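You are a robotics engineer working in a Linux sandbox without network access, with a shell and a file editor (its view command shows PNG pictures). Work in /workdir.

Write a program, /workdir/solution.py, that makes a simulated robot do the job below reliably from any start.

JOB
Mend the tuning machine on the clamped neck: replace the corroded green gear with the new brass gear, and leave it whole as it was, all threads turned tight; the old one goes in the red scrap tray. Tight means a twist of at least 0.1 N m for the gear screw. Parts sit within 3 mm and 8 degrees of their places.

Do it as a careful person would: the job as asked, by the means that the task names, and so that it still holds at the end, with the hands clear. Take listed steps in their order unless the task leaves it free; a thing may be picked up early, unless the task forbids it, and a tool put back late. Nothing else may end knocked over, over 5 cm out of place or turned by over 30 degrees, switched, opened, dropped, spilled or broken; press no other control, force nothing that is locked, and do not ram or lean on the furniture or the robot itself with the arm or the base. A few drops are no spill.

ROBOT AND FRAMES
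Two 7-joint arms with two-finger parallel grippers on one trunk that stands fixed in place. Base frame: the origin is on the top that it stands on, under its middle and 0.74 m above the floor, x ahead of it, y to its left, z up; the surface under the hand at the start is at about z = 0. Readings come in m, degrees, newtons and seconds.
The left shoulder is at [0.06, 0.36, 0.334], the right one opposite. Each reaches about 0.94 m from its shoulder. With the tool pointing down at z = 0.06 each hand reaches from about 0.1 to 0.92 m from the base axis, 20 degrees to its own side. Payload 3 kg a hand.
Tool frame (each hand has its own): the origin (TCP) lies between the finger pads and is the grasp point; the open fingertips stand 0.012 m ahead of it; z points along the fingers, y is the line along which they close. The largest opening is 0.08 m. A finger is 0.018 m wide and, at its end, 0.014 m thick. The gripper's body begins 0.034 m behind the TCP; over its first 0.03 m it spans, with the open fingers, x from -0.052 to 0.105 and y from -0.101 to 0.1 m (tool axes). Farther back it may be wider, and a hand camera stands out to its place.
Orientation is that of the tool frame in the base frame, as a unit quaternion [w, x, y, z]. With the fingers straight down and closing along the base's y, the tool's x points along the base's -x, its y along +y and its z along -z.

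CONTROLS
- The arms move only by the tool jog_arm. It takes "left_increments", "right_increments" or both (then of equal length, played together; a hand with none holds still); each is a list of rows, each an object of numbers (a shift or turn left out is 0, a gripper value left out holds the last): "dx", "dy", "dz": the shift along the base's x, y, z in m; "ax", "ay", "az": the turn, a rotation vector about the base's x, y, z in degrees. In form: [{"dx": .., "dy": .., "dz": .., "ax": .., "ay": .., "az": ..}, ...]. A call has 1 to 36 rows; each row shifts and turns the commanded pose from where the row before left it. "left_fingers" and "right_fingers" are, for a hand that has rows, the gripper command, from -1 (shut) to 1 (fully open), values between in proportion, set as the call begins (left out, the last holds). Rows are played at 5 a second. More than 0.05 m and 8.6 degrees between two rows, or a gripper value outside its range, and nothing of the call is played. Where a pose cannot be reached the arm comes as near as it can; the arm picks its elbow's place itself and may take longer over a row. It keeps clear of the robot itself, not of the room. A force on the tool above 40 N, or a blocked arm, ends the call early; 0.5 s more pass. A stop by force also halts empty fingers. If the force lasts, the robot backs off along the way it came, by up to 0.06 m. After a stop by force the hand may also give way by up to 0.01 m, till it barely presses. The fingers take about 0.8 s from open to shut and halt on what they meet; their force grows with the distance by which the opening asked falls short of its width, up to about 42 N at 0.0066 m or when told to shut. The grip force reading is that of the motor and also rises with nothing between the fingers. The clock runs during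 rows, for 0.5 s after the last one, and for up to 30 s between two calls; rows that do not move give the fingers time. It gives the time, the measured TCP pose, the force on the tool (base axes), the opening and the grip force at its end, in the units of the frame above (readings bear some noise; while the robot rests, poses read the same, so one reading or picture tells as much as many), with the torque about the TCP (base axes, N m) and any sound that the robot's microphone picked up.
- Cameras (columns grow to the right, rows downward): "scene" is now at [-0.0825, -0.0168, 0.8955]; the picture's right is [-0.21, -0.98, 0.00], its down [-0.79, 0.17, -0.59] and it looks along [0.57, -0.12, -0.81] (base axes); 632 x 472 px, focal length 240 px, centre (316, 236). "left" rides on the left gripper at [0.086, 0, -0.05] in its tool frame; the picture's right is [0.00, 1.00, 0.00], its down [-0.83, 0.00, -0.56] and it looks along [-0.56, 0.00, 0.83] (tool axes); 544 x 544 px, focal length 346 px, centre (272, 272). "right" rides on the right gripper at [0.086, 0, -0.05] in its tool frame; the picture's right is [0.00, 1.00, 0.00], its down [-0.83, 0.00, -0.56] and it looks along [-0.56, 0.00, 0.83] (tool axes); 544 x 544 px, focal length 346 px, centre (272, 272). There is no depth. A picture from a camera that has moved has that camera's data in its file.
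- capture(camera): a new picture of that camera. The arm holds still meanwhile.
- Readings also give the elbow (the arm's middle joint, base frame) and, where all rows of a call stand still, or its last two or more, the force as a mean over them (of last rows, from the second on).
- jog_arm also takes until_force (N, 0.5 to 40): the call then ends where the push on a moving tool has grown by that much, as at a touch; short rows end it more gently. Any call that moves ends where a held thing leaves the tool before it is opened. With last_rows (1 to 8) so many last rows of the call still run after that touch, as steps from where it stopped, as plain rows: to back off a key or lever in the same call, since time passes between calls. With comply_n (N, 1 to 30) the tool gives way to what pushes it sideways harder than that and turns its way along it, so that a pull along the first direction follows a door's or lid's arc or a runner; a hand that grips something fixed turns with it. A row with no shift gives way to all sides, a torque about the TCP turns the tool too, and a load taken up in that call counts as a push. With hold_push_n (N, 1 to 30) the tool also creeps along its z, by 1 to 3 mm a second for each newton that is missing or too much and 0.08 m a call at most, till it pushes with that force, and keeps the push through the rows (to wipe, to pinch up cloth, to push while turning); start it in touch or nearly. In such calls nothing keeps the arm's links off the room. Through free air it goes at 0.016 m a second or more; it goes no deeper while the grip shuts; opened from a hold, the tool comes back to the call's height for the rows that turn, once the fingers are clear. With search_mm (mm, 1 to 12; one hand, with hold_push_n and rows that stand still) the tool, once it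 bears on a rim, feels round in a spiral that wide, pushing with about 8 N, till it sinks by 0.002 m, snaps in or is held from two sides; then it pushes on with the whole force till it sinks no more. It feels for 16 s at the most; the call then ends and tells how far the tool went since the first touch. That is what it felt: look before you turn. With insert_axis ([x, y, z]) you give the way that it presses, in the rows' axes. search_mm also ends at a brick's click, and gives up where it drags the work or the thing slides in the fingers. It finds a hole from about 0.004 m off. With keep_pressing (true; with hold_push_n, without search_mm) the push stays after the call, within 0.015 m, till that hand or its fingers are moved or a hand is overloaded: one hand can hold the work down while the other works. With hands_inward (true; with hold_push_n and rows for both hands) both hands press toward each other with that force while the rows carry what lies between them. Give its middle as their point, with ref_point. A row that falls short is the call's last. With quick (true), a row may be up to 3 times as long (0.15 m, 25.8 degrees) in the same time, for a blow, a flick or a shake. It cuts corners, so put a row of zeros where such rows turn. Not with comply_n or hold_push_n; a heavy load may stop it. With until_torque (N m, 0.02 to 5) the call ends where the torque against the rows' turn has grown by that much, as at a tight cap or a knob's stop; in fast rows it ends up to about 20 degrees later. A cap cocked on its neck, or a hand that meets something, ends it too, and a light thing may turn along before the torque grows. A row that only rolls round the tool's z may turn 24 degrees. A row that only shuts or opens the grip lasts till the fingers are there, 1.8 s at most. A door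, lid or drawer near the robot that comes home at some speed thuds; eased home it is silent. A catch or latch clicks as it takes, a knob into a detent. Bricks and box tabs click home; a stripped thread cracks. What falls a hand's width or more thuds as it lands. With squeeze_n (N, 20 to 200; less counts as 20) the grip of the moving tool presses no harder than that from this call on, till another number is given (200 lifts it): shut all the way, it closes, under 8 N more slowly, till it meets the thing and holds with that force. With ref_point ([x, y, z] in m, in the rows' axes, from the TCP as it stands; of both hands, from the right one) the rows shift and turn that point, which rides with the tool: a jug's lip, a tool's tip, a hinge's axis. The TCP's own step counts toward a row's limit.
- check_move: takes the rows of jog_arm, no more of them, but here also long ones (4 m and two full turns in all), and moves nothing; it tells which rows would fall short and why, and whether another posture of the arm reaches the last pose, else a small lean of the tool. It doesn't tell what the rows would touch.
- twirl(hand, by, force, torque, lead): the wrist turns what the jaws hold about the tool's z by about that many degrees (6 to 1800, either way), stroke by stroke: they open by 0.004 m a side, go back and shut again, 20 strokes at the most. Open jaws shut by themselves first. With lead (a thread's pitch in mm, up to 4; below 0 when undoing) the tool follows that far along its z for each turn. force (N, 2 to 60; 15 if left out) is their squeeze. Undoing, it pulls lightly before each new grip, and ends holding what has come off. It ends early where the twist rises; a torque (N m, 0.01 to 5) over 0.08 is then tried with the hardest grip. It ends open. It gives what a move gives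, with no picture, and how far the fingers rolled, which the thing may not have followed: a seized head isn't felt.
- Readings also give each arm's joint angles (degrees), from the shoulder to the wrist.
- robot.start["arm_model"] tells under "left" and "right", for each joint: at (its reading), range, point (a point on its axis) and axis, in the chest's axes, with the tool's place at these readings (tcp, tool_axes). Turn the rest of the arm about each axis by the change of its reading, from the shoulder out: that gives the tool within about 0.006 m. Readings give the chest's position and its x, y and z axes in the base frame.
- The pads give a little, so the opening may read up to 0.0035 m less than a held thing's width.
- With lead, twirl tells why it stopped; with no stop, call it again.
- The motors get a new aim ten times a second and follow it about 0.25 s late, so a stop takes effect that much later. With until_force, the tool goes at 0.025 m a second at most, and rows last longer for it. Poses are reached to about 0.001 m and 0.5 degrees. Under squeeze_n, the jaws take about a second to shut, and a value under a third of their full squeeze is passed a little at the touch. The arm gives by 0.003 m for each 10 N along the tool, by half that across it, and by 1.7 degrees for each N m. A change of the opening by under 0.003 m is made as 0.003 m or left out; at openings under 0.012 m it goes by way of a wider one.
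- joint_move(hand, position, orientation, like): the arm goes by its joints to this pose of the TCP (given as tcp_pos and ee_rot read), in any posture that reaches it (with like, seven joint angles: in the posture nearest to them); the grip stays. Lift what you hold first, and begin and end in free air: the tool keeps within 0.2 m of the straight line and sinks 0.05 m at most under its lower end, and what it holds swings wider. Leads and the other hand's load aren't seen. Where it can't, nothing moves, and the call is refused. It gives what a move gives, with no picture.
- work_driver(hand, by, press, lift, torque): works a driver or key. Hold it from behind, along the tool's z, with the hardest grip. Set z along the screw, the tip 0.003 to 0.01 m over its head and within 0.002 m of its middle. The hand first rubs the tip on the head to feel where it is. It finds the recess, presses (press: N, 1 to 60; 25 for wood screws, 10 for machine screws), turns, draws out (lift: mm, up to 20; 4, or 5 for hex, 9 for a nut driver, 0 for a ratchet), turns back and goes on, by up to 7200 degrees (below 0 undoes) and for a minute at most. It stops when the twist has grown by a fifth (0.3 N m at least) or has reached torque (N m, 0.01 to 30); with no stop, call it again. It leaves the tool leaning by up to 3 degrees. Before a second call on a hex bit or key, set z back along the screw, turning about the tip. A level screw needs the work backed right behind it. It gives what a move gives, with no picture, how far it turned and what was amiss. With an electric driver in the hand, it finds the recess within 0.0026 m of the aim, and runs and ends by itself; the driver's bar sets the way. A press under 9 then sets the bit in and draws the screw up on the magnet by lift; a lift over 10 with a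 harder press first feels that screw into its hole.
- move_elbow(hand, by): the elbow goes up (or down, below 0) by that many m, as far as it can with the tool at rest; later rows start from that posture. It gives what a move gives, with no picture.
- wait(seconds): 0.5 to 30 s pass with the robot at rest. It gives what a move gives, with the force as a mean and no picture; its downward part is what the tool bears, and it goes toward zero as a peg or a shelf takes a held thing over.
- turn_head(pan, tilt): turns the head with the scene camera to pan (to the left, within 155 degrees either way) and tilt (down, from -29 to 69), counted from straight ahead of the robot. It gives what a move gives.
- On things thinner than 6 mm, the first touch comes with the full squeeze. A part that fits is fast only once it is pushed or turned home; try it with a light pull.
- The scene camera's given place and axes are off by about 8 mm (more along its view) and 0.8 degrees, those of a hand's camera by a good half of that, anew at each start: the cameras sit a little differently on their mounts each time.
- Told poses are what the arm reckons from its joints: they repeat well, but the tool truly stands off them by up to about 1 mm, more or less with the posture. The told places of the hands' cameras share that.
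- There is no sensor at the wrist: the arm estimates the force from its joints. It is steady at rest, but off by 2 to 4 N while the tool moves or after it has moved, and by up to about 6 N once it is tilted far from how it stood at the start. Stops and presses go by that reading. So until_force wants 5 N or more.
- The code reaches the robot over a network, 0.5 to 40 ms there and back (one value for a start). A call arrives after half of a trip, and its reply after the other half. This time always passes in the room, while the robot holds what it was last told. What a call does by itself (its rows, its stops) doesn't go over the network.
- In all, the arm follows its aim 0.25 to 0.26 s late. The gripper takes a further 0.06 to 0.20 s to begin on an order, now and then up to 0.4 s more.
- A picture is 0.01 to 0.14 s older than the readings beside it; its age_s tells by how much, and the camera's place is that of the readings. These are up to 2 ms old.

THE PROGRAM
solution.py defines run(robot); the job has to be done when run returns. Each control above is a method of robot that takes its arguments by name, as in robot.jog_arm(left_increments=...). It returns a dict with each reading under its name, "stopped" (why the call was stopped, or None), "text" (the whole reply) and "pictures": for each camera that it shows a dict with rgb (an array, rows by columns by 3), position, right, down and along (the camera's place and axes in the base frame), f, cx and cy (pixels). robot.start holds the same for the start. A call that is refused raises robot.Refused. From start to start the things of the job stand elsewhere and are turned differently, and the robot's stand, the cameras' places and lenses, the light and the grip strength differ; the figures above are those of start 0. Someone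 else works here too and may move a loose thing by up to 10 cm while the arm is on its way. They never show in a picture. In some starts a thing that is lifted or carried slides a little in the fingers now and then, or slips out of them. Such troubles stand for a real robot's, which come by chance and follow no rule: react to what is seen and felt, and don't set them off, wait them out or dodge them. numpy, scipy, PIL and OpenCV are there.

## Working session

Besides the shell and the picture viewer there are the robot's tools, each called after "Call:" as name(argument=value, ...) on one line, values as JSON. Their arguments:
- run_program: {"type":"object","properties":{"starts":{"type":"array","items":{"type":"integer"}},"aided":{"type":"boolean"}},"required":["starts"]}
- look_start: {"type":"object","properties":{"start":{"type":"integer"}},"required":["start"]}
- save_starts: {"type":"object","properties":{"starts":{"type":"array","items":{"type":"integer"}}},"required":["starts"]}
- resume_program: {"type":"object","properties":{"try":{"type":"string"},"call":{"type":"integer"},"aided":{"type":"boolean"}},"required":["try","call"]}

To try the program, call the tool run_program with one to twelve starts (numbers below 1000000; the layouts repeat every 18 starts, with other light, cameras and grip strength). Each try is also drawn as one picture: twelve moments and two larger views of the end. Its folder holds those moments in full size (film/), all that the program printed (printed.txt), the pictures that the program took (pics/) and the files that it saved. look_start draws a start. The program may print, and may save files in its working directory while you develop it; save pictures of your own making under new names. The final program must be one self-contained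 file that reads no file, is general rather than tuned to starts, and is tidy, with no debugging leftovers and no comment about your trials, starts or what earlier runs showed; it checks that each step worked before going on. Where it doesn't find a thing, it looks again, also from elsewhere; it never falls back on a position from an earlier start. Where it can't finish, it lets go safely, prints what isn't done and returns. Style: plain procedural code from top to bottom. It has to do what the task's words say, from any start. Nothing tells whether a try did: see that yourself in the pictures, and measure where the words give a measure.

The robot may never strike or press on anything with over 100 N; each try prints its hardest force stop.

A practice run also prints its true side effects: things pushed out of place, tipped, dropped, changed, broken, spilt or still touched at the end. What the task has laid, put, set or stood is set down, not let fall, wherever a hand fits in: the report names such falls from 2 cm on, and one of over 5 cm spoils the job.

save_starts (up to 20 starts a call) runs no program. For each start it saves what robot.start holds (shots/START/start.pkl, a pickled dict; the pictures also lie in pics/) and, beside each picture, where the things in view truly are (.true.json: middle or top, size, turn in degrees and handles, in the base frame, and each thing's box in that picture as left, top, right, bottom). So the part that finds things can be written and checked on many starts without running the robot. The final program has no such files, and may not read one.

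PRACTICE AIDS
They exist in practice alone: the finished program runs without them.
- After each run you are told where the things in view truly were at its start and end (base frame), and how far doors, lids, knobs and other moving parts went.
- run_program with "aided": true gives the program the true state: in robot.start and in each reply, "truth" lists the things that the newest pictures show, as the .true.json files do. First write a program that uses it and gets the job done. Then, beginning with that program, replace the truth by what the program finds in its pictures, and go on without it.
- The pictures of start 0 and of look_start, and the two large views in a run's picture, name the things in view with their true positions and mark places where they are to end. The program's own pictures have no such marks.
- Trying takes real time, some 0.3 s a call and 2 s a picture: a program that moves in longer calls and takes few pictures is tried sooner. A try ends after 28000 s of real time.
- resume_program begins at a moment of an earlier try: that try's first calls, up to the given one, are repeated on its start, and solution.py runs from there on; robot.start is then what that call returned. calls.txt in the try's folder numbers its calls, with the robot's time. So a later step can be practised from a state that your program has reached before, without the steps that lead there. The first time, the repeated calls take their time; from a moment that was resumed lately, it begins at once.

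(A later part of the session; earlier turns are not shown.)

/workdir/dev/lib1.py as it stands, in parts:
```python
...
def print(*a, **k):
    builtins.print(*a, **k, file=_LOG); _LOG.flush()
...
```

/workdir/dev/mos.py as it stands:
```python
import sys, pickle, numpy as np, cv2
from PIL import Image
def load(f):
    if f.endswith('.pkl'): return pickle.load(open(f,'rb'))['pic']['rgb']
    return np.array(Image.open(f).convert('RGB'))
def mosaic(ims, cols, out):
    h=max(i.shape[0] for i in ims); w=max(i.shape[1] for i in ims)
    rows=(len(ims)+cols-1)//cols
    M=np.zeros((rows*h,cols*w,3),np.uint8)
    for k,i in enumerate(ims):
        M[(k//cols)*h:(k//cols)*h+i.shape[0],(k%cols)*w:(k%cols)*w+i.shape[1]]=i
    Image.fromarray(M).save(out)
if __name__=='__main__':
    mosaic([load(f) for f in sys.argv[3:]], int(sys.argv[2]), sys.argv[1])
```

Call:
run_program(starts=[0,3,6,8,9,11,12,13,15,16,2,10], aided=true)

```text
start 0: the program ran to its end; ended at 37 s after 35 calls; force stops 0; side effects: none; picture: runs/017_start0/film.png
truly, at the start (base frame, m): new brass gear middle [0.551, -0.192, 0.004], turned -3.0 degrees; thick gear washer middle [0.629, -0.205, 0.072], turned 180.0 degrees; gear screw middle [0.629, -0.205, 0.071], turned -180.0 degrees; corroded green gear middle [0.629, -0.205, 0.066], turned 180.0 degrees; tray top [0.401, -0.208, 0.004], turned -172.0 degrees; green cross screwdriver middle [0.294, -0.296, 0.082], turned -180.0 degrees; leaflet middle [0.409, -0.5, 0.133], turned -173.0 degrees; red scrap tray middle [0.401, -0.208, 0.011], turned -172.0 degrees
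truly, at the end (base frame, m): new brass gear middle [0.551, -0.192, 0.004], turned -3.0 degrees; thick gear washer middle [0.629, -0.205, 0.072], turned -180.0 degrees; gear screw middle [0.629, -0.205, 0.071], turned -180.0 degrees; corroded green gear middle [0.629, -0.205, 0.066], turned 180.0 degrees; tray top [0.401, -0.208, 0.004], turned -172.0 degrees; red scrap tray middle [0.401, -0.208, 0.011], turned -172.0 degrees; green cross screwdriver middle [0.294, -0.296, 0.082], turned -180.0 degrees; leaflet middle [0.409, -0.5, 0.133], turned -173.0 degrees

start 3: the program ran to its end; ended at 32 s after 35 calls; force stops 0; side effects: none; picture: runs/017_start3/film.png
truly, at the start (base frame, m): new brass gear middle [0.527, -0.196, 0.004], turned 164.0 degrees; thick gear washer middle [0.629, -0.105, 0.072], turned 180.0 degrees; corroded green gear middle [0.629, -0.105, 0.066], turned 180.0 degrees; tray top [0.396, -0.074, 0.004], turned 155.0 degrees; leaflet middle [0.416, -0.4, 0.133], turned 179.0 degrees; green cross screwdriver middle [0.294, -0.196, 0.082], turned -180.0 degrees; red scrap tray middle [0.396, -0.074, 0.011], turned 155.0 degrees
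truly, at the end (base frame, m): new brass gear middle [0.527, -0.196, 0.004], turned 164.0 degrees; thick gear washer middle [0.629, -0.105, 0.072], turned -180.0 degrees; gear screw middle [0.629, -0.105, 0.071], turned -180.0 degrees; corroded green gear middle [0.629, -0.105, 0.066], turned 180.0 degrees; tray top [0.396, -0.074, 0.004], turned 155.0 degrees; red scrap tray middle [0.396, -0.074, 0.011], turned 155.0 degrees; green cross screwdriver middle [0.294, -0.196, 0.082], turned -180.0 degrees; leaflet middle [0.416, -0.4, 0.133], turned 179.0 degrees

start 6: the program ran to its end; ended at 37 s after 35 calls; force stops 0; side effects: none; picture: runs/017_start6/film.png
truly, at the start (base frame, m): new brass gear middle [0.505, -0.35, 0.004], turned -76.0 degrees; thick gear washer middle [0.579, -0.255, 0.072], turned 180.0 degrees; gear screw middle [0.579, -0.255, 0.071], turned -180.0 degrees; corroded green gear middle [0.579, -0.255, 0.066], turned 180.0 degrees; tray top [0.502, -0.21, 0.004], turned -56.0 degrees; leaflet middle [0.349, -0.589, 0.133], turned 174.0 degrees; green cross screwdriver middle [0.244, -0.346, 0.082], turned -180.0 degrees; red scrap tray middle [0.502, -0.21, 0.011], turned -56.0 degrees
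truly, at the end (base frame, m): new brass gear middle [0.505, -0.35, 0.004], turned -76.0 degrees; thick gear washer middle [0.579, -0.255, 0.072], turned 180.0 degrees; gear screw middle [0.579, -0.255, 0.071], turned -180.0 degrees; corroded green gear middle [0.579, -0.255, 0.066], turned 180.0 degrees; tray top [0.502, -0.21, 0.004], turned -56.0 degrees; red scrap tray middle [0.502, -0.21, 0.011], turned -56.0 degrees; green cross screwdriver middle [0.244, -0.346, 0.082], turned -180.0 degrees; leaflet middle [0.349, -0.589, 0.133], turned 174.0 degrees

start 8: the program ran to its end; ended at 35 s after 35 calls; force stops 0; side effects: none; picture: runs/017_start8/film.png
truly, at the start (base frame, m): new brass gear middle [0.54, -0.189, 0.004], turned -133.0 degrees; thick gear washer middle [0.629, -0.105, 0.072], turned 180.0 degrees; gear screw middle [0.629, -0.105, 0.071], turned -180.0 degrees; corroded green gear middle [0.629, -0.105, 0.066], turned 180.0 degrees; tray top [0.501, 0.005, 0.004], turned 54.0 degrees; leaflet middle [0.411, -0.388, 0.133], turned -171.0 degrees; green cross screwdriver middle [0.294, -0.196, 0.082], turned -180.0 degrees; red scrap tray middle [0.501, 0.005, 0.011], turned 54.0 degrees
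truly, at the end (base frame, m): new brass gear middle [0.54, -0.189, 0.004], turned -133.0 degrees; thick gear washer middle [0.629, -0.105, 0.072], turned 180.0 degrees; gear screw middle [0.629, -0.105, 0.071], turned -180.0 degrees; corroded green gear middle [0.629, -0.105, 0.066], turned 180.0 degrees; tray top [0.501, 0.005, 0.004], turned 54.0 degrees; red scrap tray middle [0.501, 0.005, 0.011], turned 54.0 degrees; green cross screwdriver middle [0.294, -0.196, 0.082], turned -180.0 degrees; leaflet middle [0.411, -0.388, 0.133], turned -171.0 degrees

start 9: the program ran to its end; ended at 33 s after 35 calls; force stops 0; side effects: none; picture: runs/017_start9/film.png
truly, at the start (base frame, m): new brass gear middle [0.538, 0.01, 0.004], turned 160.0 degrees; thick gear washer middle [0.629, -0.055, 0.072], turned 180.0 degrees; gear screw middle [0.629, -0.055, 0.071], turned -180.0 degrees; corroded green gear middle [0.629, -0.055, 0.066], turned 180.0 degrees; tray top [0.442, -0.009, 0.004], turned -57.0 degrees; leaflet middle [0.389, -0.344, 0.133], turned -178.0 degrees; green cross screwdriver middle [0.294, -0.146, 0.082], turned -180.0 degrees; red scrap tray middle [0.442, -0.009, 0.011], turned -57.0 degrees
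truly, at the end (base frame, m): new brass gear middle [0.538, 0.01, 0.004], turned 160.0 degrees; thick gear washer middle [0.629, -0.055, 0.072], turned -180.0 degrees; gear screw middle [0.629, -0.055, 0.071], turned -180.0 degrees; corroded green gear middle [0.629, -0.055, 0.066], turned 180.0 degrees; tray top [0.442, -0.009, 0.004], turned -57.0 degrees; red scrap tray middle [0.442, -0.009, 0.011], turned -57.0 degrees; green cross screwdriver middle [0.294, -0.146, 0.082], turned -180.0 degrees; leaflet middle [0.389, -0.344, 0.133], turned -178.0 degrees

start 11: the program ran to its end; ended at 33 s after 35 calls; force stops 0; side effects: none; picture: runs/017_start11/film.png
truly, at the start (base frame, m): new brass gear middle [0.512, -0.116, 0.004], turned 18.0 degrees; thick gear washer middle [0.629, -0.055, 0.072], turned 180.0 degrees; gear screw middle [0.629, -0.055, 0.071], turned 180.0 degrees; corroded green gear middle [0.629, -0.055, 0.066], turned 180.0 degrees; tray top [0.419, 0.024, 0.004], turned 69.0 degrees; leaflet middle [0.399, -0.345, 0.133], turned -178.0 degrees; green cross screwdriver middle [0.294, -0.146, 0.082], turned 180.0 degrees; red scrap tray middle [0.419, 0.024, 0.011], turned 69.0 degrees
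truly, at the end (base frame, m): new brass gear middle [0.512, -0.116, 0.004], turned 18.0 degrees; thick gear washer middle [0.629, -0.055, 0.072], turned 180.0 degrees; gear screw middle [0.629, -0.055, 0.071], turned 180.0 degrees; corroded green gear middle [0.629, -0.055, 0.066], turned 180.0 degrees; tray top [0.419, 0.024, 0.004], turned 69.0 degrees; red scrap tray middle [0.419, 0.024, 0.011], turned 69.0 degrees; green cross screwdriver middle [0.294, -0.146, 0.082], turned 180.0 degrees; leaflet middle [0.399, -0.345, 0.133], turned -178.0 degrees

start 12: the program ran to its end; ended at 37 s after 35 calls; force stops 0; side effects: none; picture: runs/017_start12/film.png
truly, at the start (base frame, m): new brass gear middle [0.504, -0.039, 0.004], turned -168.0 degrees; thick gear washer middle [0.629, -0.105, 0.072], turned 180.0 degrees; gear screw middle [0.629, -0.105, 0.071], turned -180.0 degrees; corroded green gear middle [0.629, -0.105, 0.066], turned 180.0 degrees; tray top [0.362, -0.08, 0.004], turned 180.0 degrees; leaflet middle [0.408, -0.37, 0.133], turned -168.0 degrees; green cross screwdriver middle [0.294, -0.196, 0.082], turned -180.0 degrees
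truly, at the end (base frame, m): new brass gear middle [0.504, -0.039, 0.004], turned -168.0 degrees; thick gear washer middle [0.629, -0.105, 0.072], turned 180.0 degrees; gear screw middle [0.629, -0.105, 0.071], turned -180.0 degrees; corroded green gear middle [0.629, -0.105, 0.066], turned 180.0 degrees; tray top [0.362, -0.08, 0.004], turned 180.0 degrees; red scrap tray middle [0.362, -0.08, 0.011], turned 180.0 degrees; leaflet middle [0.408, -0.37, 0.133], turned -168.0 degrees; green cross screwdriver middle [0.294, -0.196, 0.082], turned -180.0 degrees

start 13: the program ran to its end; ended at 33 s after 35 calls; force stops 0; side effects: none; picture: runs/017_start13/film.png
truly, at the start (base frame, m): new brass gear middle [0.525, -0.06, 0.004], turned -15.0 degrees; thick gear washer middle [0.629, -0.105, 0.072], turned 180.0 degrees; gear screw middle [0.629, -0.105, 0.071], turned -180.0 degrees; corroded green gear middle [0.629, -0.105, 0.066], turned 180.0 degrees; tray top [0.49, -0.176, 0.004], turned -92.0 degrees; leaflet middle [0.404, -0.384, 0.133], turned -178.0 degrees; green cross screwdriver middle [0.294, -0.196, 0.082], turned -180.0 degrees; red scrap tray middle [0.49, -0.176, 0.011], turned -92.0 degrees
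truly, at the end (base frame, m): new brass gear middle [0.525, -0.06, 0.004], turned -15.0 degrees; thick gear washer middle [0.629, -0.105, 0.072], turned -180.0 degrees; gear screw middle [0.629, -0.105, 0.071], turned -180.0 degrees; corroded green gear middle [0.629, -0.105, 0.066], turned 180.0 degrees; tray top [0.49, -0.176, 0.004], turned -92.0 degrees; red scrap tray middle [0.49, -0.176, 0.011], turned -92.0 degrees; green cross screwdriver middle [0.294, -0.196, 0.082], turned -180.0 degrees; leaflet middle [0.404, -0.384, 0.133], turned -178.0 degrees

start 15: the program ran to its end; ended at 33 s after 35 calls; force stops 0; side effects: none; picture: runs/017_start15/film.png
truly, at the start (base frame, m): new brass gear middle [0.509, -0.03, 0.004], turned -175.0 degrees; thick gear washer middle [0.629, -0.105, 0.072], turned 180.0 degrees; gear screw middle [0.629, -0.105, 0.071], turned 180.0 degrees; corroded green gear middle [0.629, -0.105, 0.066], turned 180.0 degrees; tray top [0.362, -0.08, 0.004], turned 180.0 degrees; leaflet middle [0.406, -0.404, 0.133], turned 172.0 degrees; green cross screwdriver middle [0.294, -0.196, 0.082], turned 180.0 degrees; red scrap tray middle [0.362, -0.08, 0.011], turned 180.0 degrees
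truly, at the end (base frame, m): new brass gear middle [0.509, -0.03, 0.004], turned -175.0 degrees; thick gear washer middle [0.629, -0.105, 0.072], turned 180.0 degrees; gear screw middle [0.629, -0.105, 0.071], turned 180.0 degrees; corroded green gear middle [0.629, -0.105, 0.066], turned 180.0 degrees; tray top [0.362, -0.08, 0.004], turned 180.0 degrees; red scrap tray middle [0.362, -0.08, 0.011], turned 180.0 degrees; green cross screwdriver middle [0.294, -0.196, 0.082], turned 180.0 degrees; leaflet middle [0.406, -0.404, 0.133], turned 172.0 degrees

start 16: the program ran to its end; ended at 32 s after 35 calls; force stops 0; side effects: none; picture: runs/017_start16/film.png
truly, at the start (base frame, m): new brass gear middle [0.485, -0.031, 0.004], turned 24.0 degrees; thick gear washer middle [0.629, -0.105, 0.072], turned 180.0 degrees; gear screw middle [0.629, -0.105, 0.071], turned 180.0 degrees; corroded green gear middle [0.629, -0.105, 0.066], turned 180.0 degrees; tray top [0.362, -0.08, 0.004], turned 180.0 degrees; leaflet middle [0.405, -0.367, 0.133], turned 173.0 degrees; green cross screwdriver middle [0.294, -0.196, 0.082], turned 180.0 degrees; red scrap tray middle [0.362, -0.08, 0.011], turned 180.0 degrees
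truly, at the end (base frame, m): new brass gear middle [0.485, -0.031, 0.004], turned 24.0 degrees; thick gear washer middle [0.629, -0.105, 0.072], turned 180.0 degrees; gear screw middle [0.629, -0.105, 0.071], turned 180.0 degrees; corroded green gear middle [0.629, -0.105, 0.066], turned 180.0 degrees; tray top [0.362, -0.08, 0.004], turned 180.0 degrees; red scrap tray middle [0.362, -0.08, 0.011], turned 180.0 degrees; leaflet middle [0.405, -0.367, 0.133], turned 173.0 degrees; green cross screwdriver middle [0.294, -0.196, 0.082], turned 180.0 degrees

start 2: the program ran to its end; ended at 33 s after 35 calls; force stops 0; side effects: none; picture: runs/017_start2/film.png
truly, at the start (base frame, m): new brass gear middle [0.412, -0.12, 0.004], turned -79.0 degrees; thick gear washer middle [0.629, -0.105, 0.072], turned 180.0 degrees; gear screw middle [0.629, -0.105, 0.071], turned -180.0 degrees; corroded green gear middle [0.629, -0.105, 0.066], turned 180.0 degrees; tray top [0.549, -0.138, 0.004], turned 63.0 degrees; leaflet middle [0.396, -0.371, 0.133], turned -178.0 degrees; green cross screwdriver middle [0.294, -0.196, 0.082], turned -180.0 degrees; red scrap tray middle [0.549, -0.138, 0.011], turned 63.0 degrees
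truly, at the end (base frame, m): new brass gear middle [0.412, -0.12, 0.004], turned -79.0 degrees; thick gear washer middle [0.629, -0.105, 0.072], turned 180.0 degrees; gear screw middle [0.629, -0.105, 0.071], turned -180.0 degrees; corroded green gear middle [0.629, -0.105, 0.066], turned 180.0 degrees; tray top [0.549, -0.138, 0.004], turned 63.0 degrees; red scrap tray middle [0.549, -0.138, 0.011], turned 63.0 degrees; green cross screwdriver middle [0.294, -0.196, 0.082], turned -180.0 degrees; leaflet middle [0.396, -0.371, 0.133], turned -178.0 degrees

start 10: the program ran to its end; ended at 34 s after 35 calls; force stops 0; side effects: none; picture: runs/017_start10/film.png
truly, at the start (base frame, m): new brass gear middle [0.45, -0.111, 0.004], turned -108.0 degrees; thick gear washer middle [0.629, -0.105, 0.072], turned 180.0 degrees; gear screw middle [0.629, -0.105, 0.071], turned -180.0 degrees; corroded green gear middle [0.629, -0.105, 0.066], turned 180.0 degrees; tray top [0.559, -0.082, 0.004], turned 2.0 degrees; leaflet middle [0.4, -0.375, 0.133], turned -178.0 degrees; green cross screwdriver middle [0.294, -0.196, 0.082], turned -180.0 degrees; red scrap tray middle [0.559, -0.082, 0.011], turned 2.0 degrees
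truly, at the end (base frame, m): new brass gear middle [0.45, -0.111, 0.004], turned -108.0 degrees; thick gear washer middle [0.629, -0.105, 0.072], turned 180.0 degrees; gear screw middle [0.629, -0.105, 0.071], turned -180.0 degrees; corroded green gear middle [0.629, -0.105, 0.066], turned 180.0 degrees; tray top [0.559, -0.082, 0.004], turned 2.0 degrees; red scrap tray middle [0.559, -0.082, 0.011], turned 2.0 degrees; green cross screwdriver middle [0.294, -0.196, 0.082], turned -180.0 degrees; leaflet middle [0.4, -0.375, 0.133], turned -178.0 degrees
```

```bash
cd /workdir && cut -c1-900 runs/017_start6/log.txt | cut -c1-600 | sed -e 's/rot.*gap//' ; grep -h touch runs/017_*/log.txt; python - <<'E'
import sys; sys.path.insert(0,'dev')
from mos import *
ims=[cv2.resize(load(f'runs/017_start{s}/s0.pkl'),None,fx=.75,fy=.75,interpolation=cv2.INTER_AREA) for s in (0,3,6,8,9,11,12,13,15,16,2,10)]
mosaic(ims,4,'/tmp/m1.png')
ims=[cv2.resize(load(f'runs/017_start6/{k}.pkl'),None,fx=.75,fy=.75,interpolation=cv2.INTER_AREA) for k in 's1 s2 s3 c0 c1 c2 c3 c4 c5 c7 c8 c9'.split()]
mosaic(ims,4,'/tmp/m2.png')
E
```

```text
at [ 0.3835 -0.5058  0.3402] err [-0.6  0.2  0.2]  0.08 t 4.2 j [-25 -35   1 151   0  64 -25] el 0.6399
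at [ 0.5446 -0.1412  0.321 ] err [ 1.6 -1.2  0.8]  0.08 t 7.5 j [-4 20 28 94  4 99 24] el 0.605
at [ 0.3422 -0.3733  0.3185] err [ 0.2  1.7 -1.7]  0.08 t 10.4 j [-19 -24  16 142   3  95  -7] el 0.655
at [ 0.4619 -0.3751  0.3211] err [-0.1 -0.1  0.9]  0.08 t 11.5 j [-19  -2  18 121  -1  96  -2] el 0.6531
at [ 0.4716 -0.2548  0.1797] err [-0.4  0.2 -0.5]  0.08 t 13.2 j [-11  13  23 126   2  76  12] el 0.626
at [ 0.6216 -0.2557  0.1299] err [-0.3 -0.7 -0.3]  0.08 t 14.6 j [-7 41 20 90 -6 86 14] el 0.5209
at [ 0.5795 -0.2542  0.1216] err [0.5 0.8 1.6]  0.08 t 16.7 j [  0  17  11 132  -6  31  66] el 0.6121
at [ 0.5784 -0.255   0.1589] err [-0.6  0.  -1.1]  0.08 t 18.6 j [ -7  13  18 132  -7  36  16] el 0.6252
at [ 0.5788 -0.2549  0.1101] err [-0.2  0.1  0.1]  0.08 t 19.8 j [ -8  20  19 131 -12  31   0] el 0.606
at [ 0.5795 -0.255   0.1103] err [0.5 0.  0.3]  0.08 t 22.1 j [-23  22  32 131 -22  32 -64] el 0.6013
at [ 0.5785 -0.2553  0.1606] err [-0.5 -0.3  0.6]  0.08 t 23.2 j [-26  15  37 131 -14  38 -68] el 0.6218
at [ 0.5792 -0.2552  0.11  ] err [ 0.2 -0.2  0. ]  0.08 t 25.5 j [ -34   26   43  130  -32   35 -127] el 0.5919
at [ 0.579  -0.2553  0.1499] err [ 0.  -0.3 -0.1]  0.08 t 26.8 j [ -43   23   54  130  -30   40 -158] el 0.6058
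{'stopped': None, 'text': 'right hand would fall short: row 2 (row 2: the arm is stretched; short by 0.169 m and 0.0 degrees; no clear posture reaches the last pose from here)', 'right hand would fall short': 'row 2 (row 2: the arm is stretched; short by 0.169 m and 0.0 degrees; no clear posture reaches the last pose from here)', 'pictures': {}}
at [ 0.536  -0.2545  0.1301] err [-0.1  0.5 -0.1]  0.08 t 28.7 j [ -22   13   28  139 -126   10  -53] el 0.6248
at [ 0.579  -0.2123  0.1299] err [ 0.  -0.2 -0.3]  0.08 t 31.6 j [ -5  28  31 116 -49  68 -34] el 0.58
at [ 0.579  -0.2554  0.1499] err [ 0.  -0.4 -0.1]  0.08 t 33.1 j [-31  18  42 131 -20  37 -65] el 0.616
at [ 0.5796 -0.255   0.1002] err [0.6 0.  0.2]  0.0 t 34.0 j [-28  25  37 130 -29  33 -59] el 0.5921
stopped stopped in row 8 (right hand): the force on the tool changed by as much as was asked; the commanded pose now lies on the row's line, as far along as the tool got
at [ 0.579  -0.2547  0.0894] err [0.  0.3 4.4]  0.0 t 36.3 j [-26  27  36 130 -30  32 -57] el 0.5872
touch [ 0.579  -0.2547  0.0894] [-0.3, -1.8, 0.1]
at [ 0.5782 -0.2551  0.1507] err [-0.8 -0.1  0.7]  0.0 t 37.2 j [-32  18  43 131 -20  37 -64] el 0.6159
touch [ 0.6293 -0.2053  0.0891] [0.0, 0.1, 3.1]
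touch [ 0.6291 -0.105   0.0902] [1.5, -0.2, 2.2]
touch [ 0.6293 -0.0555  0.0899] [-0.6, -1.4, -0.8]
touch [ 0.6294 -0.1056  0.0903] [1.2, 1.6, 0.0]
touch [ 0.6293 -0.1048  0.0899] [-0.4, -0.1, 0.5]
touch [ 0.6292 -0.1058  0.0897] [-0.4, -0.5, 0.6]
touch [ 0.6278 -0.1054  0.0905] [0.2, -1.0, 1.1]
touch [ 0.6287 -0.1047  0.0899] [0.0, 0.0, -0.1]
touch [ 0.6289 -0.1055  0.0904] [-0.9, 0.7, 0.8]
touch [ 0.579  -0.2547  0.0894] [-0.3, -1.8, 0.1]
touch [ 0.6291 -0.105   0.0892] [0.0, 0.7, 2.1]
touch [ 0.6291 -0.055   0.0906] [-0.4, 0.4, 1.5]
```

View /tmp/m1.png

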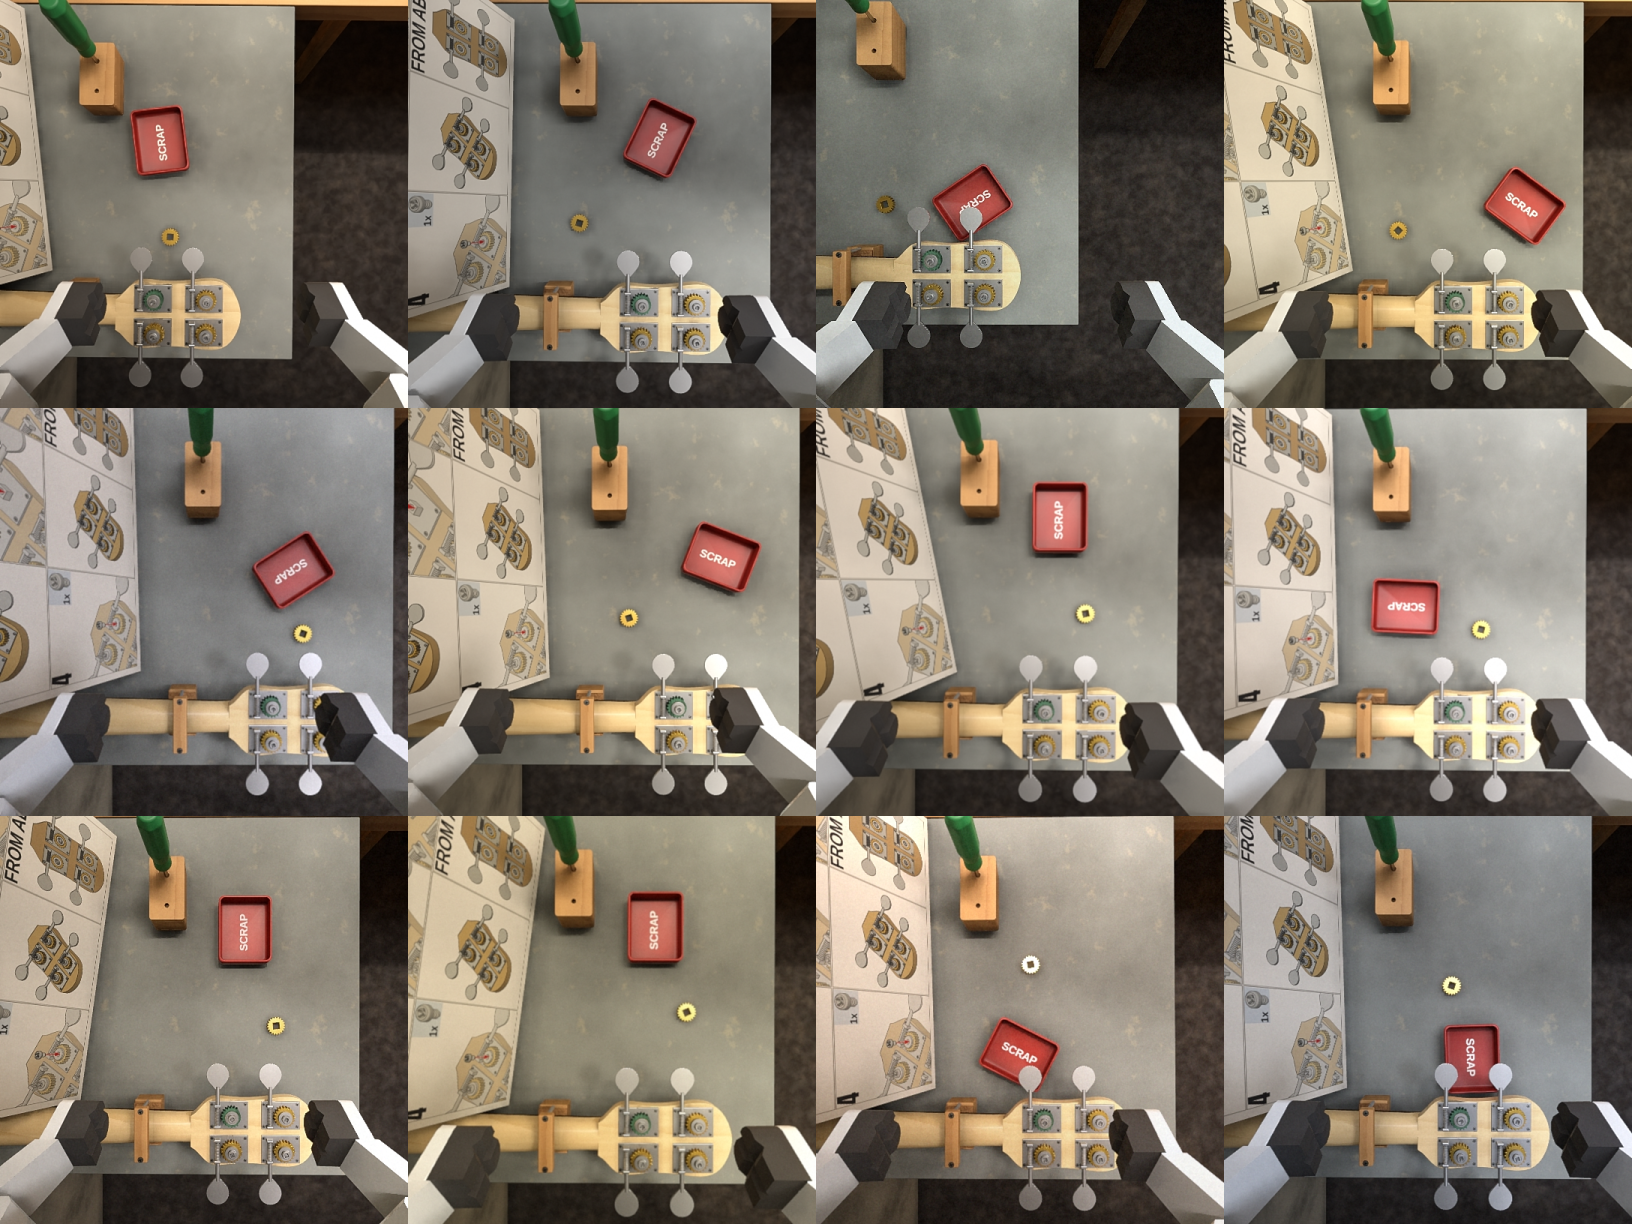

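View /tmp/m2.png

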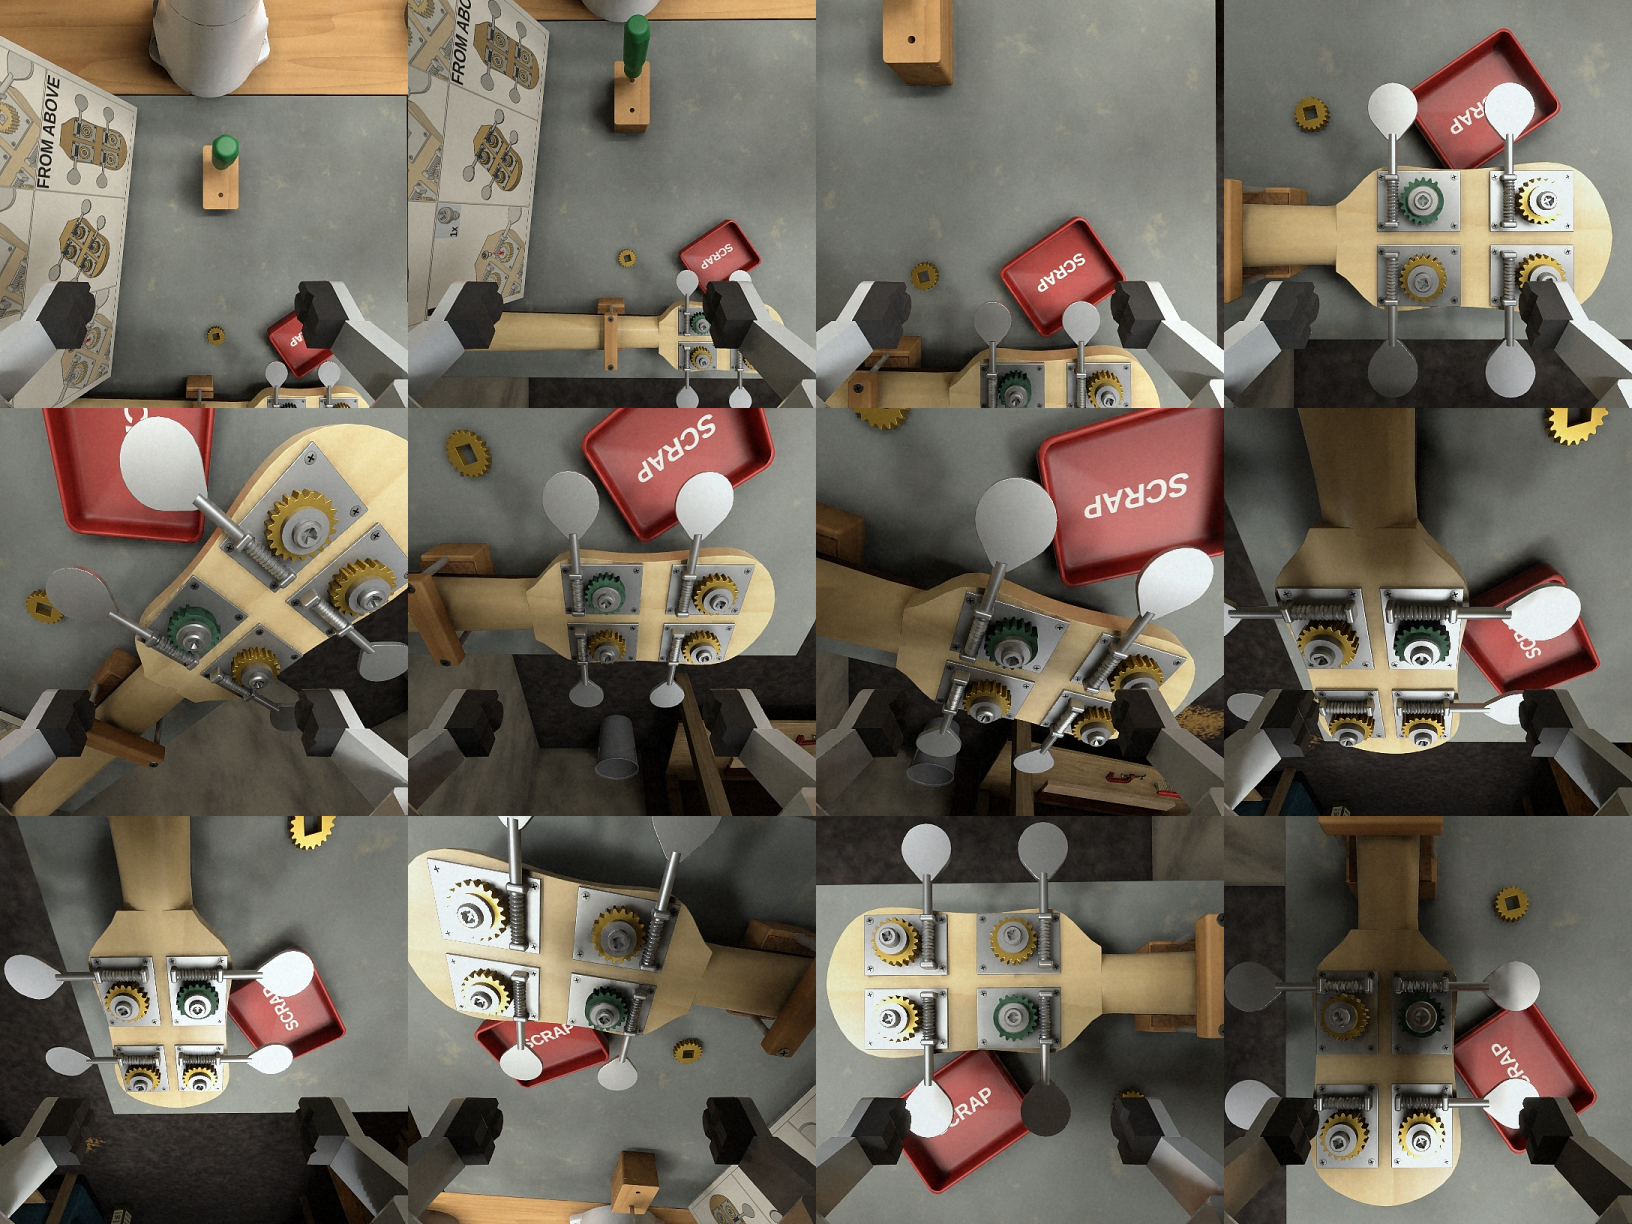

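```bash
mkdir -p /workdir/src && cd /workdir && cat > src/a_head.py <<'E'
"""Replace the corroded green gear of a tuning machine with the new brass one.

The right hand does the work and its camera does the looking. Lengths are in
metres, angles in degrees, places in the base frame unless said otherwise.
"""
import cv2
import numpy as np
from scipy.optimize import least_squares, minimize
from scipy.spatial import cKDTree
from scipy.spatial.transform import Rotation

UP = np.array([0.0, 0.0, 1.0])

STATE = {}  # the robot's latest readings and what has been measured of the room


def unit(v):
    return np.asarray(v, float) / np.linalg.norm(v)


def turned(axis, degrees):
    return Rotation.from_euler(axis, degrees, degrees=True).as_matrix()


def wrapped(angle, period):
    return (angle + period / 2) % period - period / 2

E
cat > src/c_cam.py <<'E'

# ---------------------------------------------------------------- the camera

def make_view(picture):
    axes = np.array([picture["right"], picture["down"], picture["along"]], float).T
    return {"rgb": np.asarray(picture["rgb"], np.float32), "place": np.array(picture["position"], float),
            "axes": Rotation.from_matrix(axes).as_matrix(), "f": float(picture["f"]),
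            "middle": np.array([picture["cx"], picture["cy"]], float) - 0.5}


def camera(view, mount=None):
    """Place, axes and focal length of a view, corrected for how the camera truly sits."""
    mount = STATE["mount"] if mount is None else mount
    axes = view["axes"] @ Rotation.from_rotvec(mount[3:6]).as_matrix()
    return view["place"] + view["axes"] @ mount[:3], axes, view["f"] * (1 + mount[6])


def project(view, points, mount=None):
    place, axes, f = camera(view, mount)
    local = (np.asarray(points) - place) @ axes
    return f * local[..., :2] / np.maximum(local[..., 2:], 1e-3) + view["middle"]


def rays(view, pixels):
    place, axes, f = camera(view)
    flat = (np.asarray(pixels, float) - view["middle"]) / f
    return place, np.concatenate([flat, np.ones_like(flat[..., :1])], -1) @ axes.T


def on_level(view, pixels, z):
    """Where the pixels' rays meet the level z."""
    place, way = rays(view, pixels)
    return place + way * (z - place[2]) / np.minimum(way[..., 2:], -1e-6)


def crossing(views, pixels):
    """The point nearest to one ray of each view."""
    left, right = np.zeros((3, 3)), np.zeros(3)
    for view, pixel in zip(views, pixels):
        place, way = rays(view, pixel)
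        across = np.eye(3) - np.outer(unit(way), unit(way))
        left, right = left + across, right + across @ place
    return np.linalg.lstsq(left, right, rcond=None)[0]


def level_grid(centre, reach, cell):
    steps = np.arange(-round(reach / cell), round(reach / cell) + 1) * cell
    x, y = np.meshgrid(steps, steps, indexing="ij")
    return np.dstack([x, y, np.zeros_like(x)]) + centre


def sample(image, pixels):
    pixels = np.asarray(pixels, np.float32)
    return cv2.remap(image, pixels[..., 0], pixels[..., 1], cv2.INTER_LINEAR)


def blurred(image, sigma):
    return cv2.GaussianBlur(image, (0, 0), sigma)

E
cat > dev/off.py <<'E'
import sys,glob,pickle,json
sys.path.insert(0,'/workdir/dev')
from mos import load, mosaic
import numpy as np
np.set_printoptions(precision=4, suppress=True, linewidth=170)
for _f in sorted(glob.glob('/workdir/src/*.py')): exec(compile(open(_f).read(),_f,'exec'))
STATE['mount']=np.zeros(7)
def V(f):
    d=pickle.load(open(f,'rb')); v=make_view(d['pic']); v['tcp'],v['tool']=d['pose']; v['truth']=d.get('truth'); v['gap']=d.get('gap'); return v
def T(v,name):
    for t in v['truth'] or []:
        if t['name']==name: return t
STARTS=(0,3,6,8,9,11,12,13,15,16,2,10)
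E
python - <<'E'
import sys; sys.path.insert(0,'dev')
exec(open('dev/off.py').read())
ims=[]
for s in (6,12):
  for k in (0,1,2,4,6,7):
    v=V(f'runs/017_start{s}/c{k}.pkl'); G=np.array(T(v,'corroded green gear')['centre'])
    g=level_grid(G+[0.023,0.03,-0.004],0.07,0.00033)
    ims.append(sample(v['rgb'],project(v,g)).astype(np.uint8))
mosaic(ims,4,'/tmp/m1.png')
print(pickle.load(open('runs/017_start6/c0.pkl','rb'))['pic'].keys(), v['axes'], v['place'])
E
```

```text
dict_keys(['position', 'right', 'down', 'along', 'f', 'cx', 'cy', 'age_s', 'rgb']) [[ 0.1755 -0.8157 -0.5512]
 [-0.9845 -0.1446 -0.0994]
 [ 0.0014  0.5601 -0.8284]] [ 0.713  -0.0888  0.1991]
```

View /tmp/m1.png

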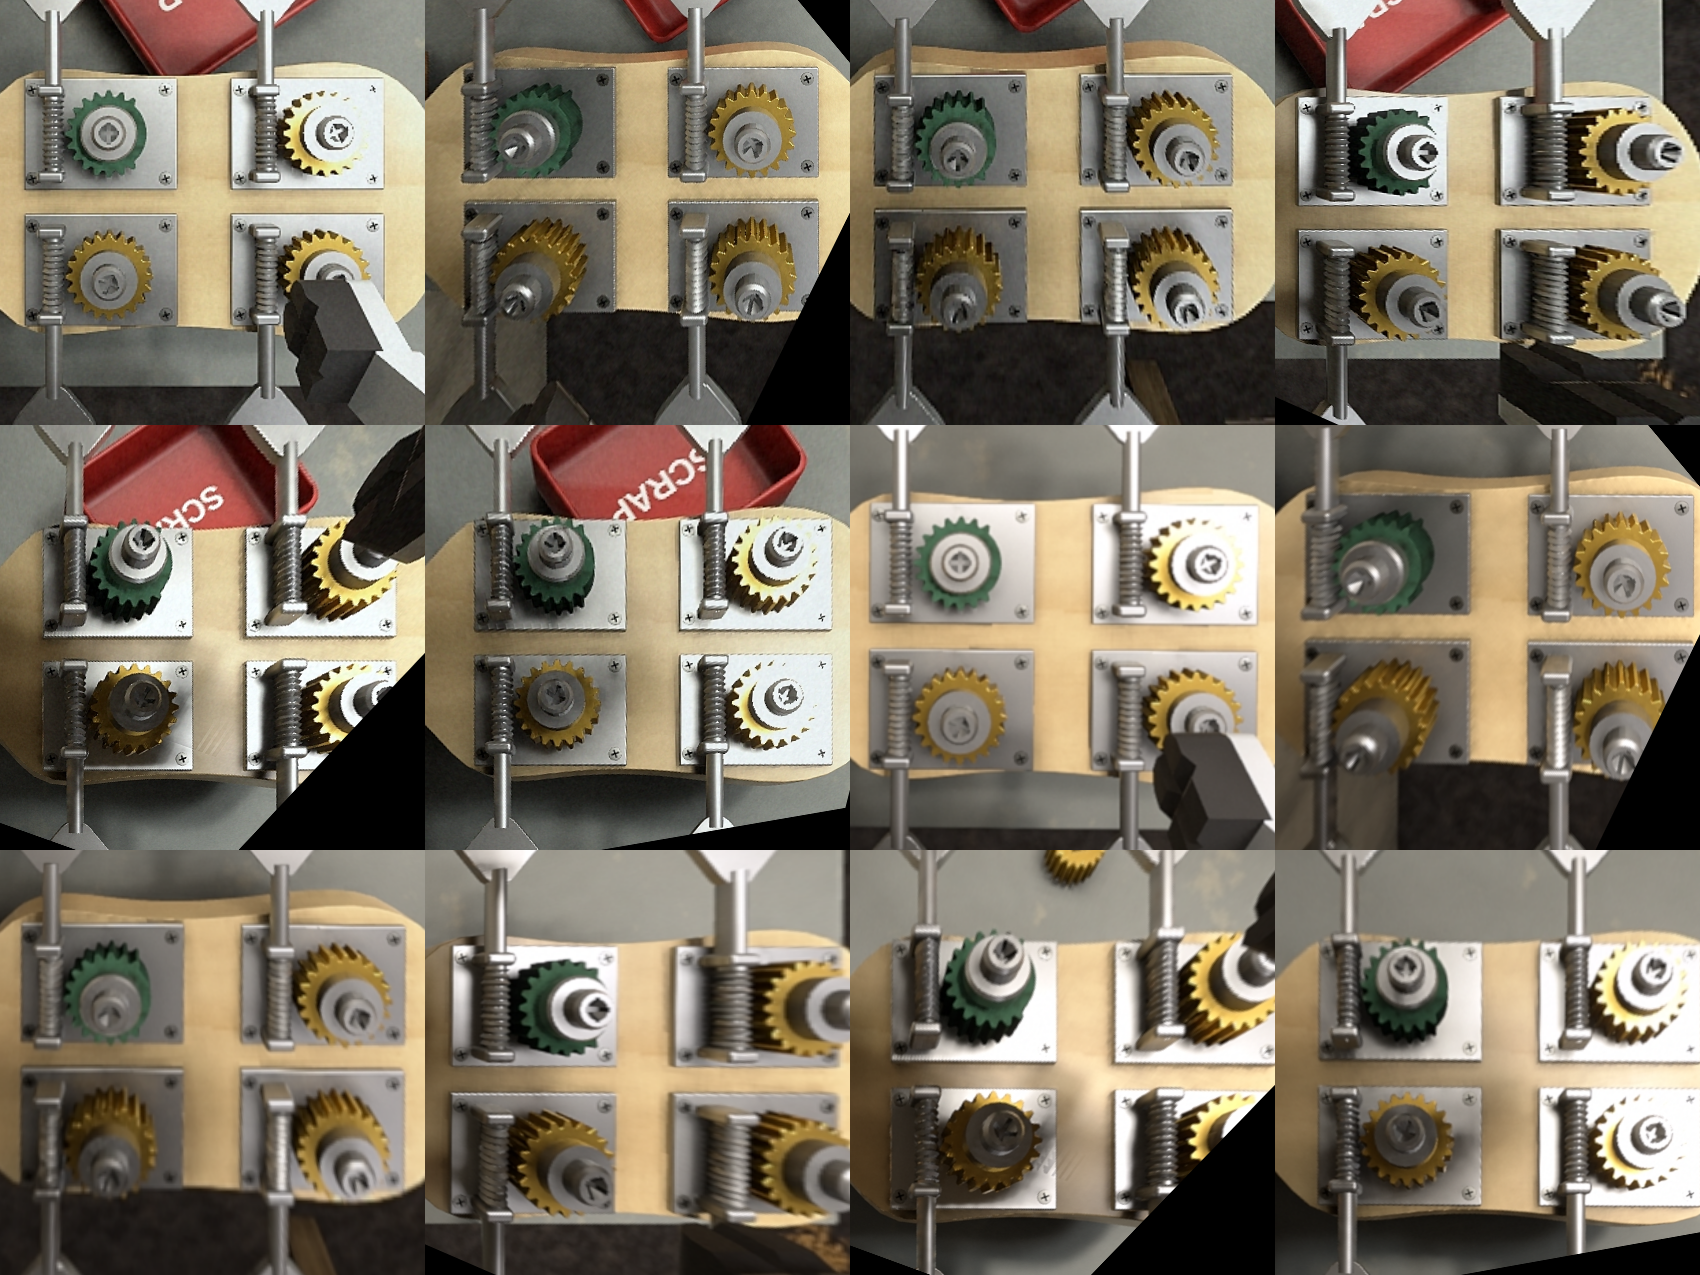

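```bash
cd /workdir && cat > /tmp/ba.py <<'E'
exec(open('/workdir/dev/off.py').read())
MOD=np.array([[x+a,y+b,0] for x in (0,0.047) for y in (0,0.068) for a in (-0.0152,0.0152) for b in (-0.0247,0.021)])
CELL=0.00025
def dots(v,c):
    g=level_grid(c,0.085,CELL)
    L=np.log(sample(v['rgb'].mean(2),project(v,g))+15)
    L=blurred(L,1.0)
    hat=cv2.morphologyEx(L,cv2.MORPH_BLACKHAT,cv2.getStructuringElement(cv2.MORPH_ELLIPSE,(17,17)))
    return g,blurred(hat,2.5)-blurred(hat,7)
def observe(v,G,reach):
    c=G+[0.023,0.03,0]; g,D=dots(v,c); n=int(reach/CELL)
    idx=np.round((MOD+G-g[0,0])[:,:2]/CELL).astype(int)
    Dm=np.clip(cv2.dilate(D,np.ones((5,5))),0,0.1)
    tot=sum(Dm[i-n:i+n+1,j-n:j+n+1] for i,j in idx)
    sh=np.array(np.unravel_index(blurred(tot,2).argmax(),tot.shape))-n
    out=[]
    for k,(i,j) in enumerate(idx+sh):
        w=D[i-7:i+8,j-7:j+8]; a,b=np.unravel_index(w.argmax(),w.shape)
        if w[a,b]<0.03 or min(a,b)<1 or max(a,b)>13: continue
        da=(w[a+1,b]-w[a-1,b])/(2*(2*w[a,b]-w[a+1,b]-w[a-1,b])); db=(w[a,b+1]-w[a,b-1])/(2*(2*w[a,b]-w[a,b+1]-w[a,b-1]))
        out.append((k,project(v,g[i,j]+np.array([a-7+da,b-7+db,0])*CELL)))
    return out
allp=[]
for s in STARTS:
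    vs=[V(f'/workdir/runs/017_start{s}/c{k}.pkl') for k in range(10)]
    G=np.array(T(vs[0],'corroded green gear')['centre']); G[2]=0.062
    STATE['mount']=np.zeros(7); P=MOD+G
    for reach in (0.014,0.003):
        obs=[observe(v,G,reach) for v in vs]
        def res(x,k1=True):
            P=x[8:].reshape(-1,3); r=[]
            for v,o in zip(vs,obs):
                if not o: continue
                q=project(v,P[[k for k,_ in o]],x[:7]); d=(q-v['middle'])/v['f']
                q=q+x[7]*(d**2).sum(1)[:,None]*d*v['f']
                r.append((q-np.array([p for _,p in o])).ravel())
            return np.concatenate(r+[((P-MOD-G)/0.02).ravel()])
        f=least_squares(res,np.r_[STATE['mount'],0,P.ravel()],loss='cauchy',f_scale=0.7,x_scale=0.001)
        STATE['mount']=f.x[:7]; P=f.x[8:].reshape(-1,3)
    r=f.fun[:-48].reshape(-1,2); e=np.hypot(*r.T); k=0; per=[]
    for o in obs: per.append(np.median(e[k:k+len(o)])); k+=len(o)
    print(s,'t',np.round(f.x[:3]*1e3,1),'w',np.round(np.degrees(f.x[3:6]),2),'f %.4f k1 %.4f'%(f.x[6],f.x[7]),'n',len(e),'in',(e<1.5).sum(),np.round(per,1),'off',np.round(np.median(P-MOD-G,0)*1e3,2))
    allp.append(P-G)
A=np.array(allp); A-=np.median(A-np.median(A,0),1)[:,None]
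print(np.c_[np.median(A,0),A.std(0)]*1e3)
E
python /tmp/ba.py
```

```text
0 t [-14.3  -0.6  27.8] w [-0.14  6.79 -6.78] f 0.0123 k1 -0.1356 n 33 in 22 [5.9 0.4 0.2 0.  0.  0.1 0.2 6.8 0.4 4.4] off [-5.82  2.13  2.3 ]
3 t [-2.  -3.5 -3.1] w [-0.16 -0.42 -0.17] f 0.0039 k1 0.0056 n 137 in 130 [0.3 0.6 0.2 0.6 0.5 0.4 0.6 0.3 0.2 0.3] off [-0.72 -0.68 -0.57]
6 t [ 4.3  2.3 -2. ] w [ 0.14 -0.18  0.33] f 0.0028 k1 0.0135 n 131 in 126 [0.4 0.4 0.2 0.4 0.2 0.2 0.2 0.7 0.4 0.3] off [-1.12 -1.18 -1.61]
8 t [-2.2 -1.5 -3.3] w [0.01 0.27 0.05] f 0.0129 k1 0.0192 n 130 in 122 [0.9 0.4 0.5 0.2 0.4 0.6 0.4 0.7 0.3 0.4] off [-0.77 -1.88 -1.51]
9 t [-3.1  0.3  1. ] w [-0.75 -0.08  1.06] f 0.0027 k1 -0.0127 n 114 in 93 [0.3 0.9 0.4 1.3 0.6 0.5 0.5 2.1 0.6 0.4] off [-1.03  0.79 -0.48]
11 t [-0.3  1.  -2.6] w [-0.38  0.25 -0.12] f 0.0049 k1 -0.0188 n 112 in 88 [1.8 0.2 0.4 1.2 1.9 0.5 0.5 0.6 0.9 0.5] off [-0.79 -1.49 -0.51]
12 t [ 3.9  1.4 13.1] w [ 0.01 -0.11 -0.47] f -0.0178 k1 -0.0292 n 112 in 102 [0.3 0.9 0.4 0.5 1.  0.4 0.7 0.5 0.3 0.7] off [-0.12 -0.5  -0.69]
13 t [0.6 0.5 2.8] w [ 0.42 -0.25  0.06] f -0.0013 k1 -0.0043 n 134 in 127 [0.4 0.5 0.3 0.3 0.4 0.3 0.7 0.4 0.5 1.1] off [ 0.09 -0.82 -1.06]
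15 t [ 0.2  0.8 -1.6] w [ 0.15 -0.47  0.39] f -0.0049 k1 0.0066 n 112 in 99 [0.8 1.  0.3 0.4 8.  0.3 0.5 0.8 0.3 0.3] off [-0.17 -2.58 -1.16]
16 t [-2.1 -2.4 14.4] w [-0.17  0.06 -0.23] f -0.0029 k1 -0.0040 n 103 in 88 [0.7 0.7 0.3 0.6 0.9 0.7 0.9 1.1 0.4 0.3] off [-0.7  -0.67 -0.2 ]
2 t [8.  0.6 2.3] w [ 0.65 -0.76  1.  ] f 0.0022 k1 -0.0076 n 107 in 93 [1.3 0.7 0.5 0.3 1.3 0.3 0.4 0.5 0.9 0.6] off [-0.05 -1.68 -0.36]
10 t [-4.2  4.2 10.3] w [ 0.23 -0.26  0.07] f -0.0018 k1 -0.0002 n 133 in 129 [0.3 0.7 0.4 0.6 0.4 0.4 0.4 0.6 0.2 0.3] off [-0.29 -0.48 -0.71]
[[-15.0481 -26.0217  -0.5914   2.3461   0.8025   0.2526]
 [-15.1163  18.7824  -0.6411   1.0371   2.0786   1.1051]
 [ 14.7559 -26.0289  -0.6754   1.1221   1.5011   1.9218]
 [ 14.807   18.7368  -0.6364   0.0603   0.3804   0.6343]
 [-14.9125  43.5963  -0.6442   0.6854   1.1775   1.1098]
 [-15.0536  88.7579  -0.6397   3.2393   0.5613   0.3545]
 [ 14.8634  43.809   -0.7217   0.7513   1.4497   0.4742]
 [ 14.9932  88.7147  -0.9118   1.426    0.9769   0.5806]
 [ 30.89   -26.1299  -0.7575   1.428    1.8986   1.9296]
 [ 30.822   18.717   -0.6827   0.0587   0.1295   0.4057]
 [ 60.6229 -26.0128  -0.5891   0.9393   1.7063   0.3339]
 [ 60.7282  18.6317  -0.6364   0.2259   1.0337   0.318 ]
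 [ 30.9985  43.6987  -0.6523   0.9028   1.5069   0.544 ]
 [ 31.0085  88.7116  -0.7911   2.2617   1.4562   0.5985]
 [ 60.8998  43.6063  -0.6568   0.6835   0.8743   0.5743]
 [ 60.8554  88.6763  -0.5518   2.3011   0.8778   1.6605]]
```

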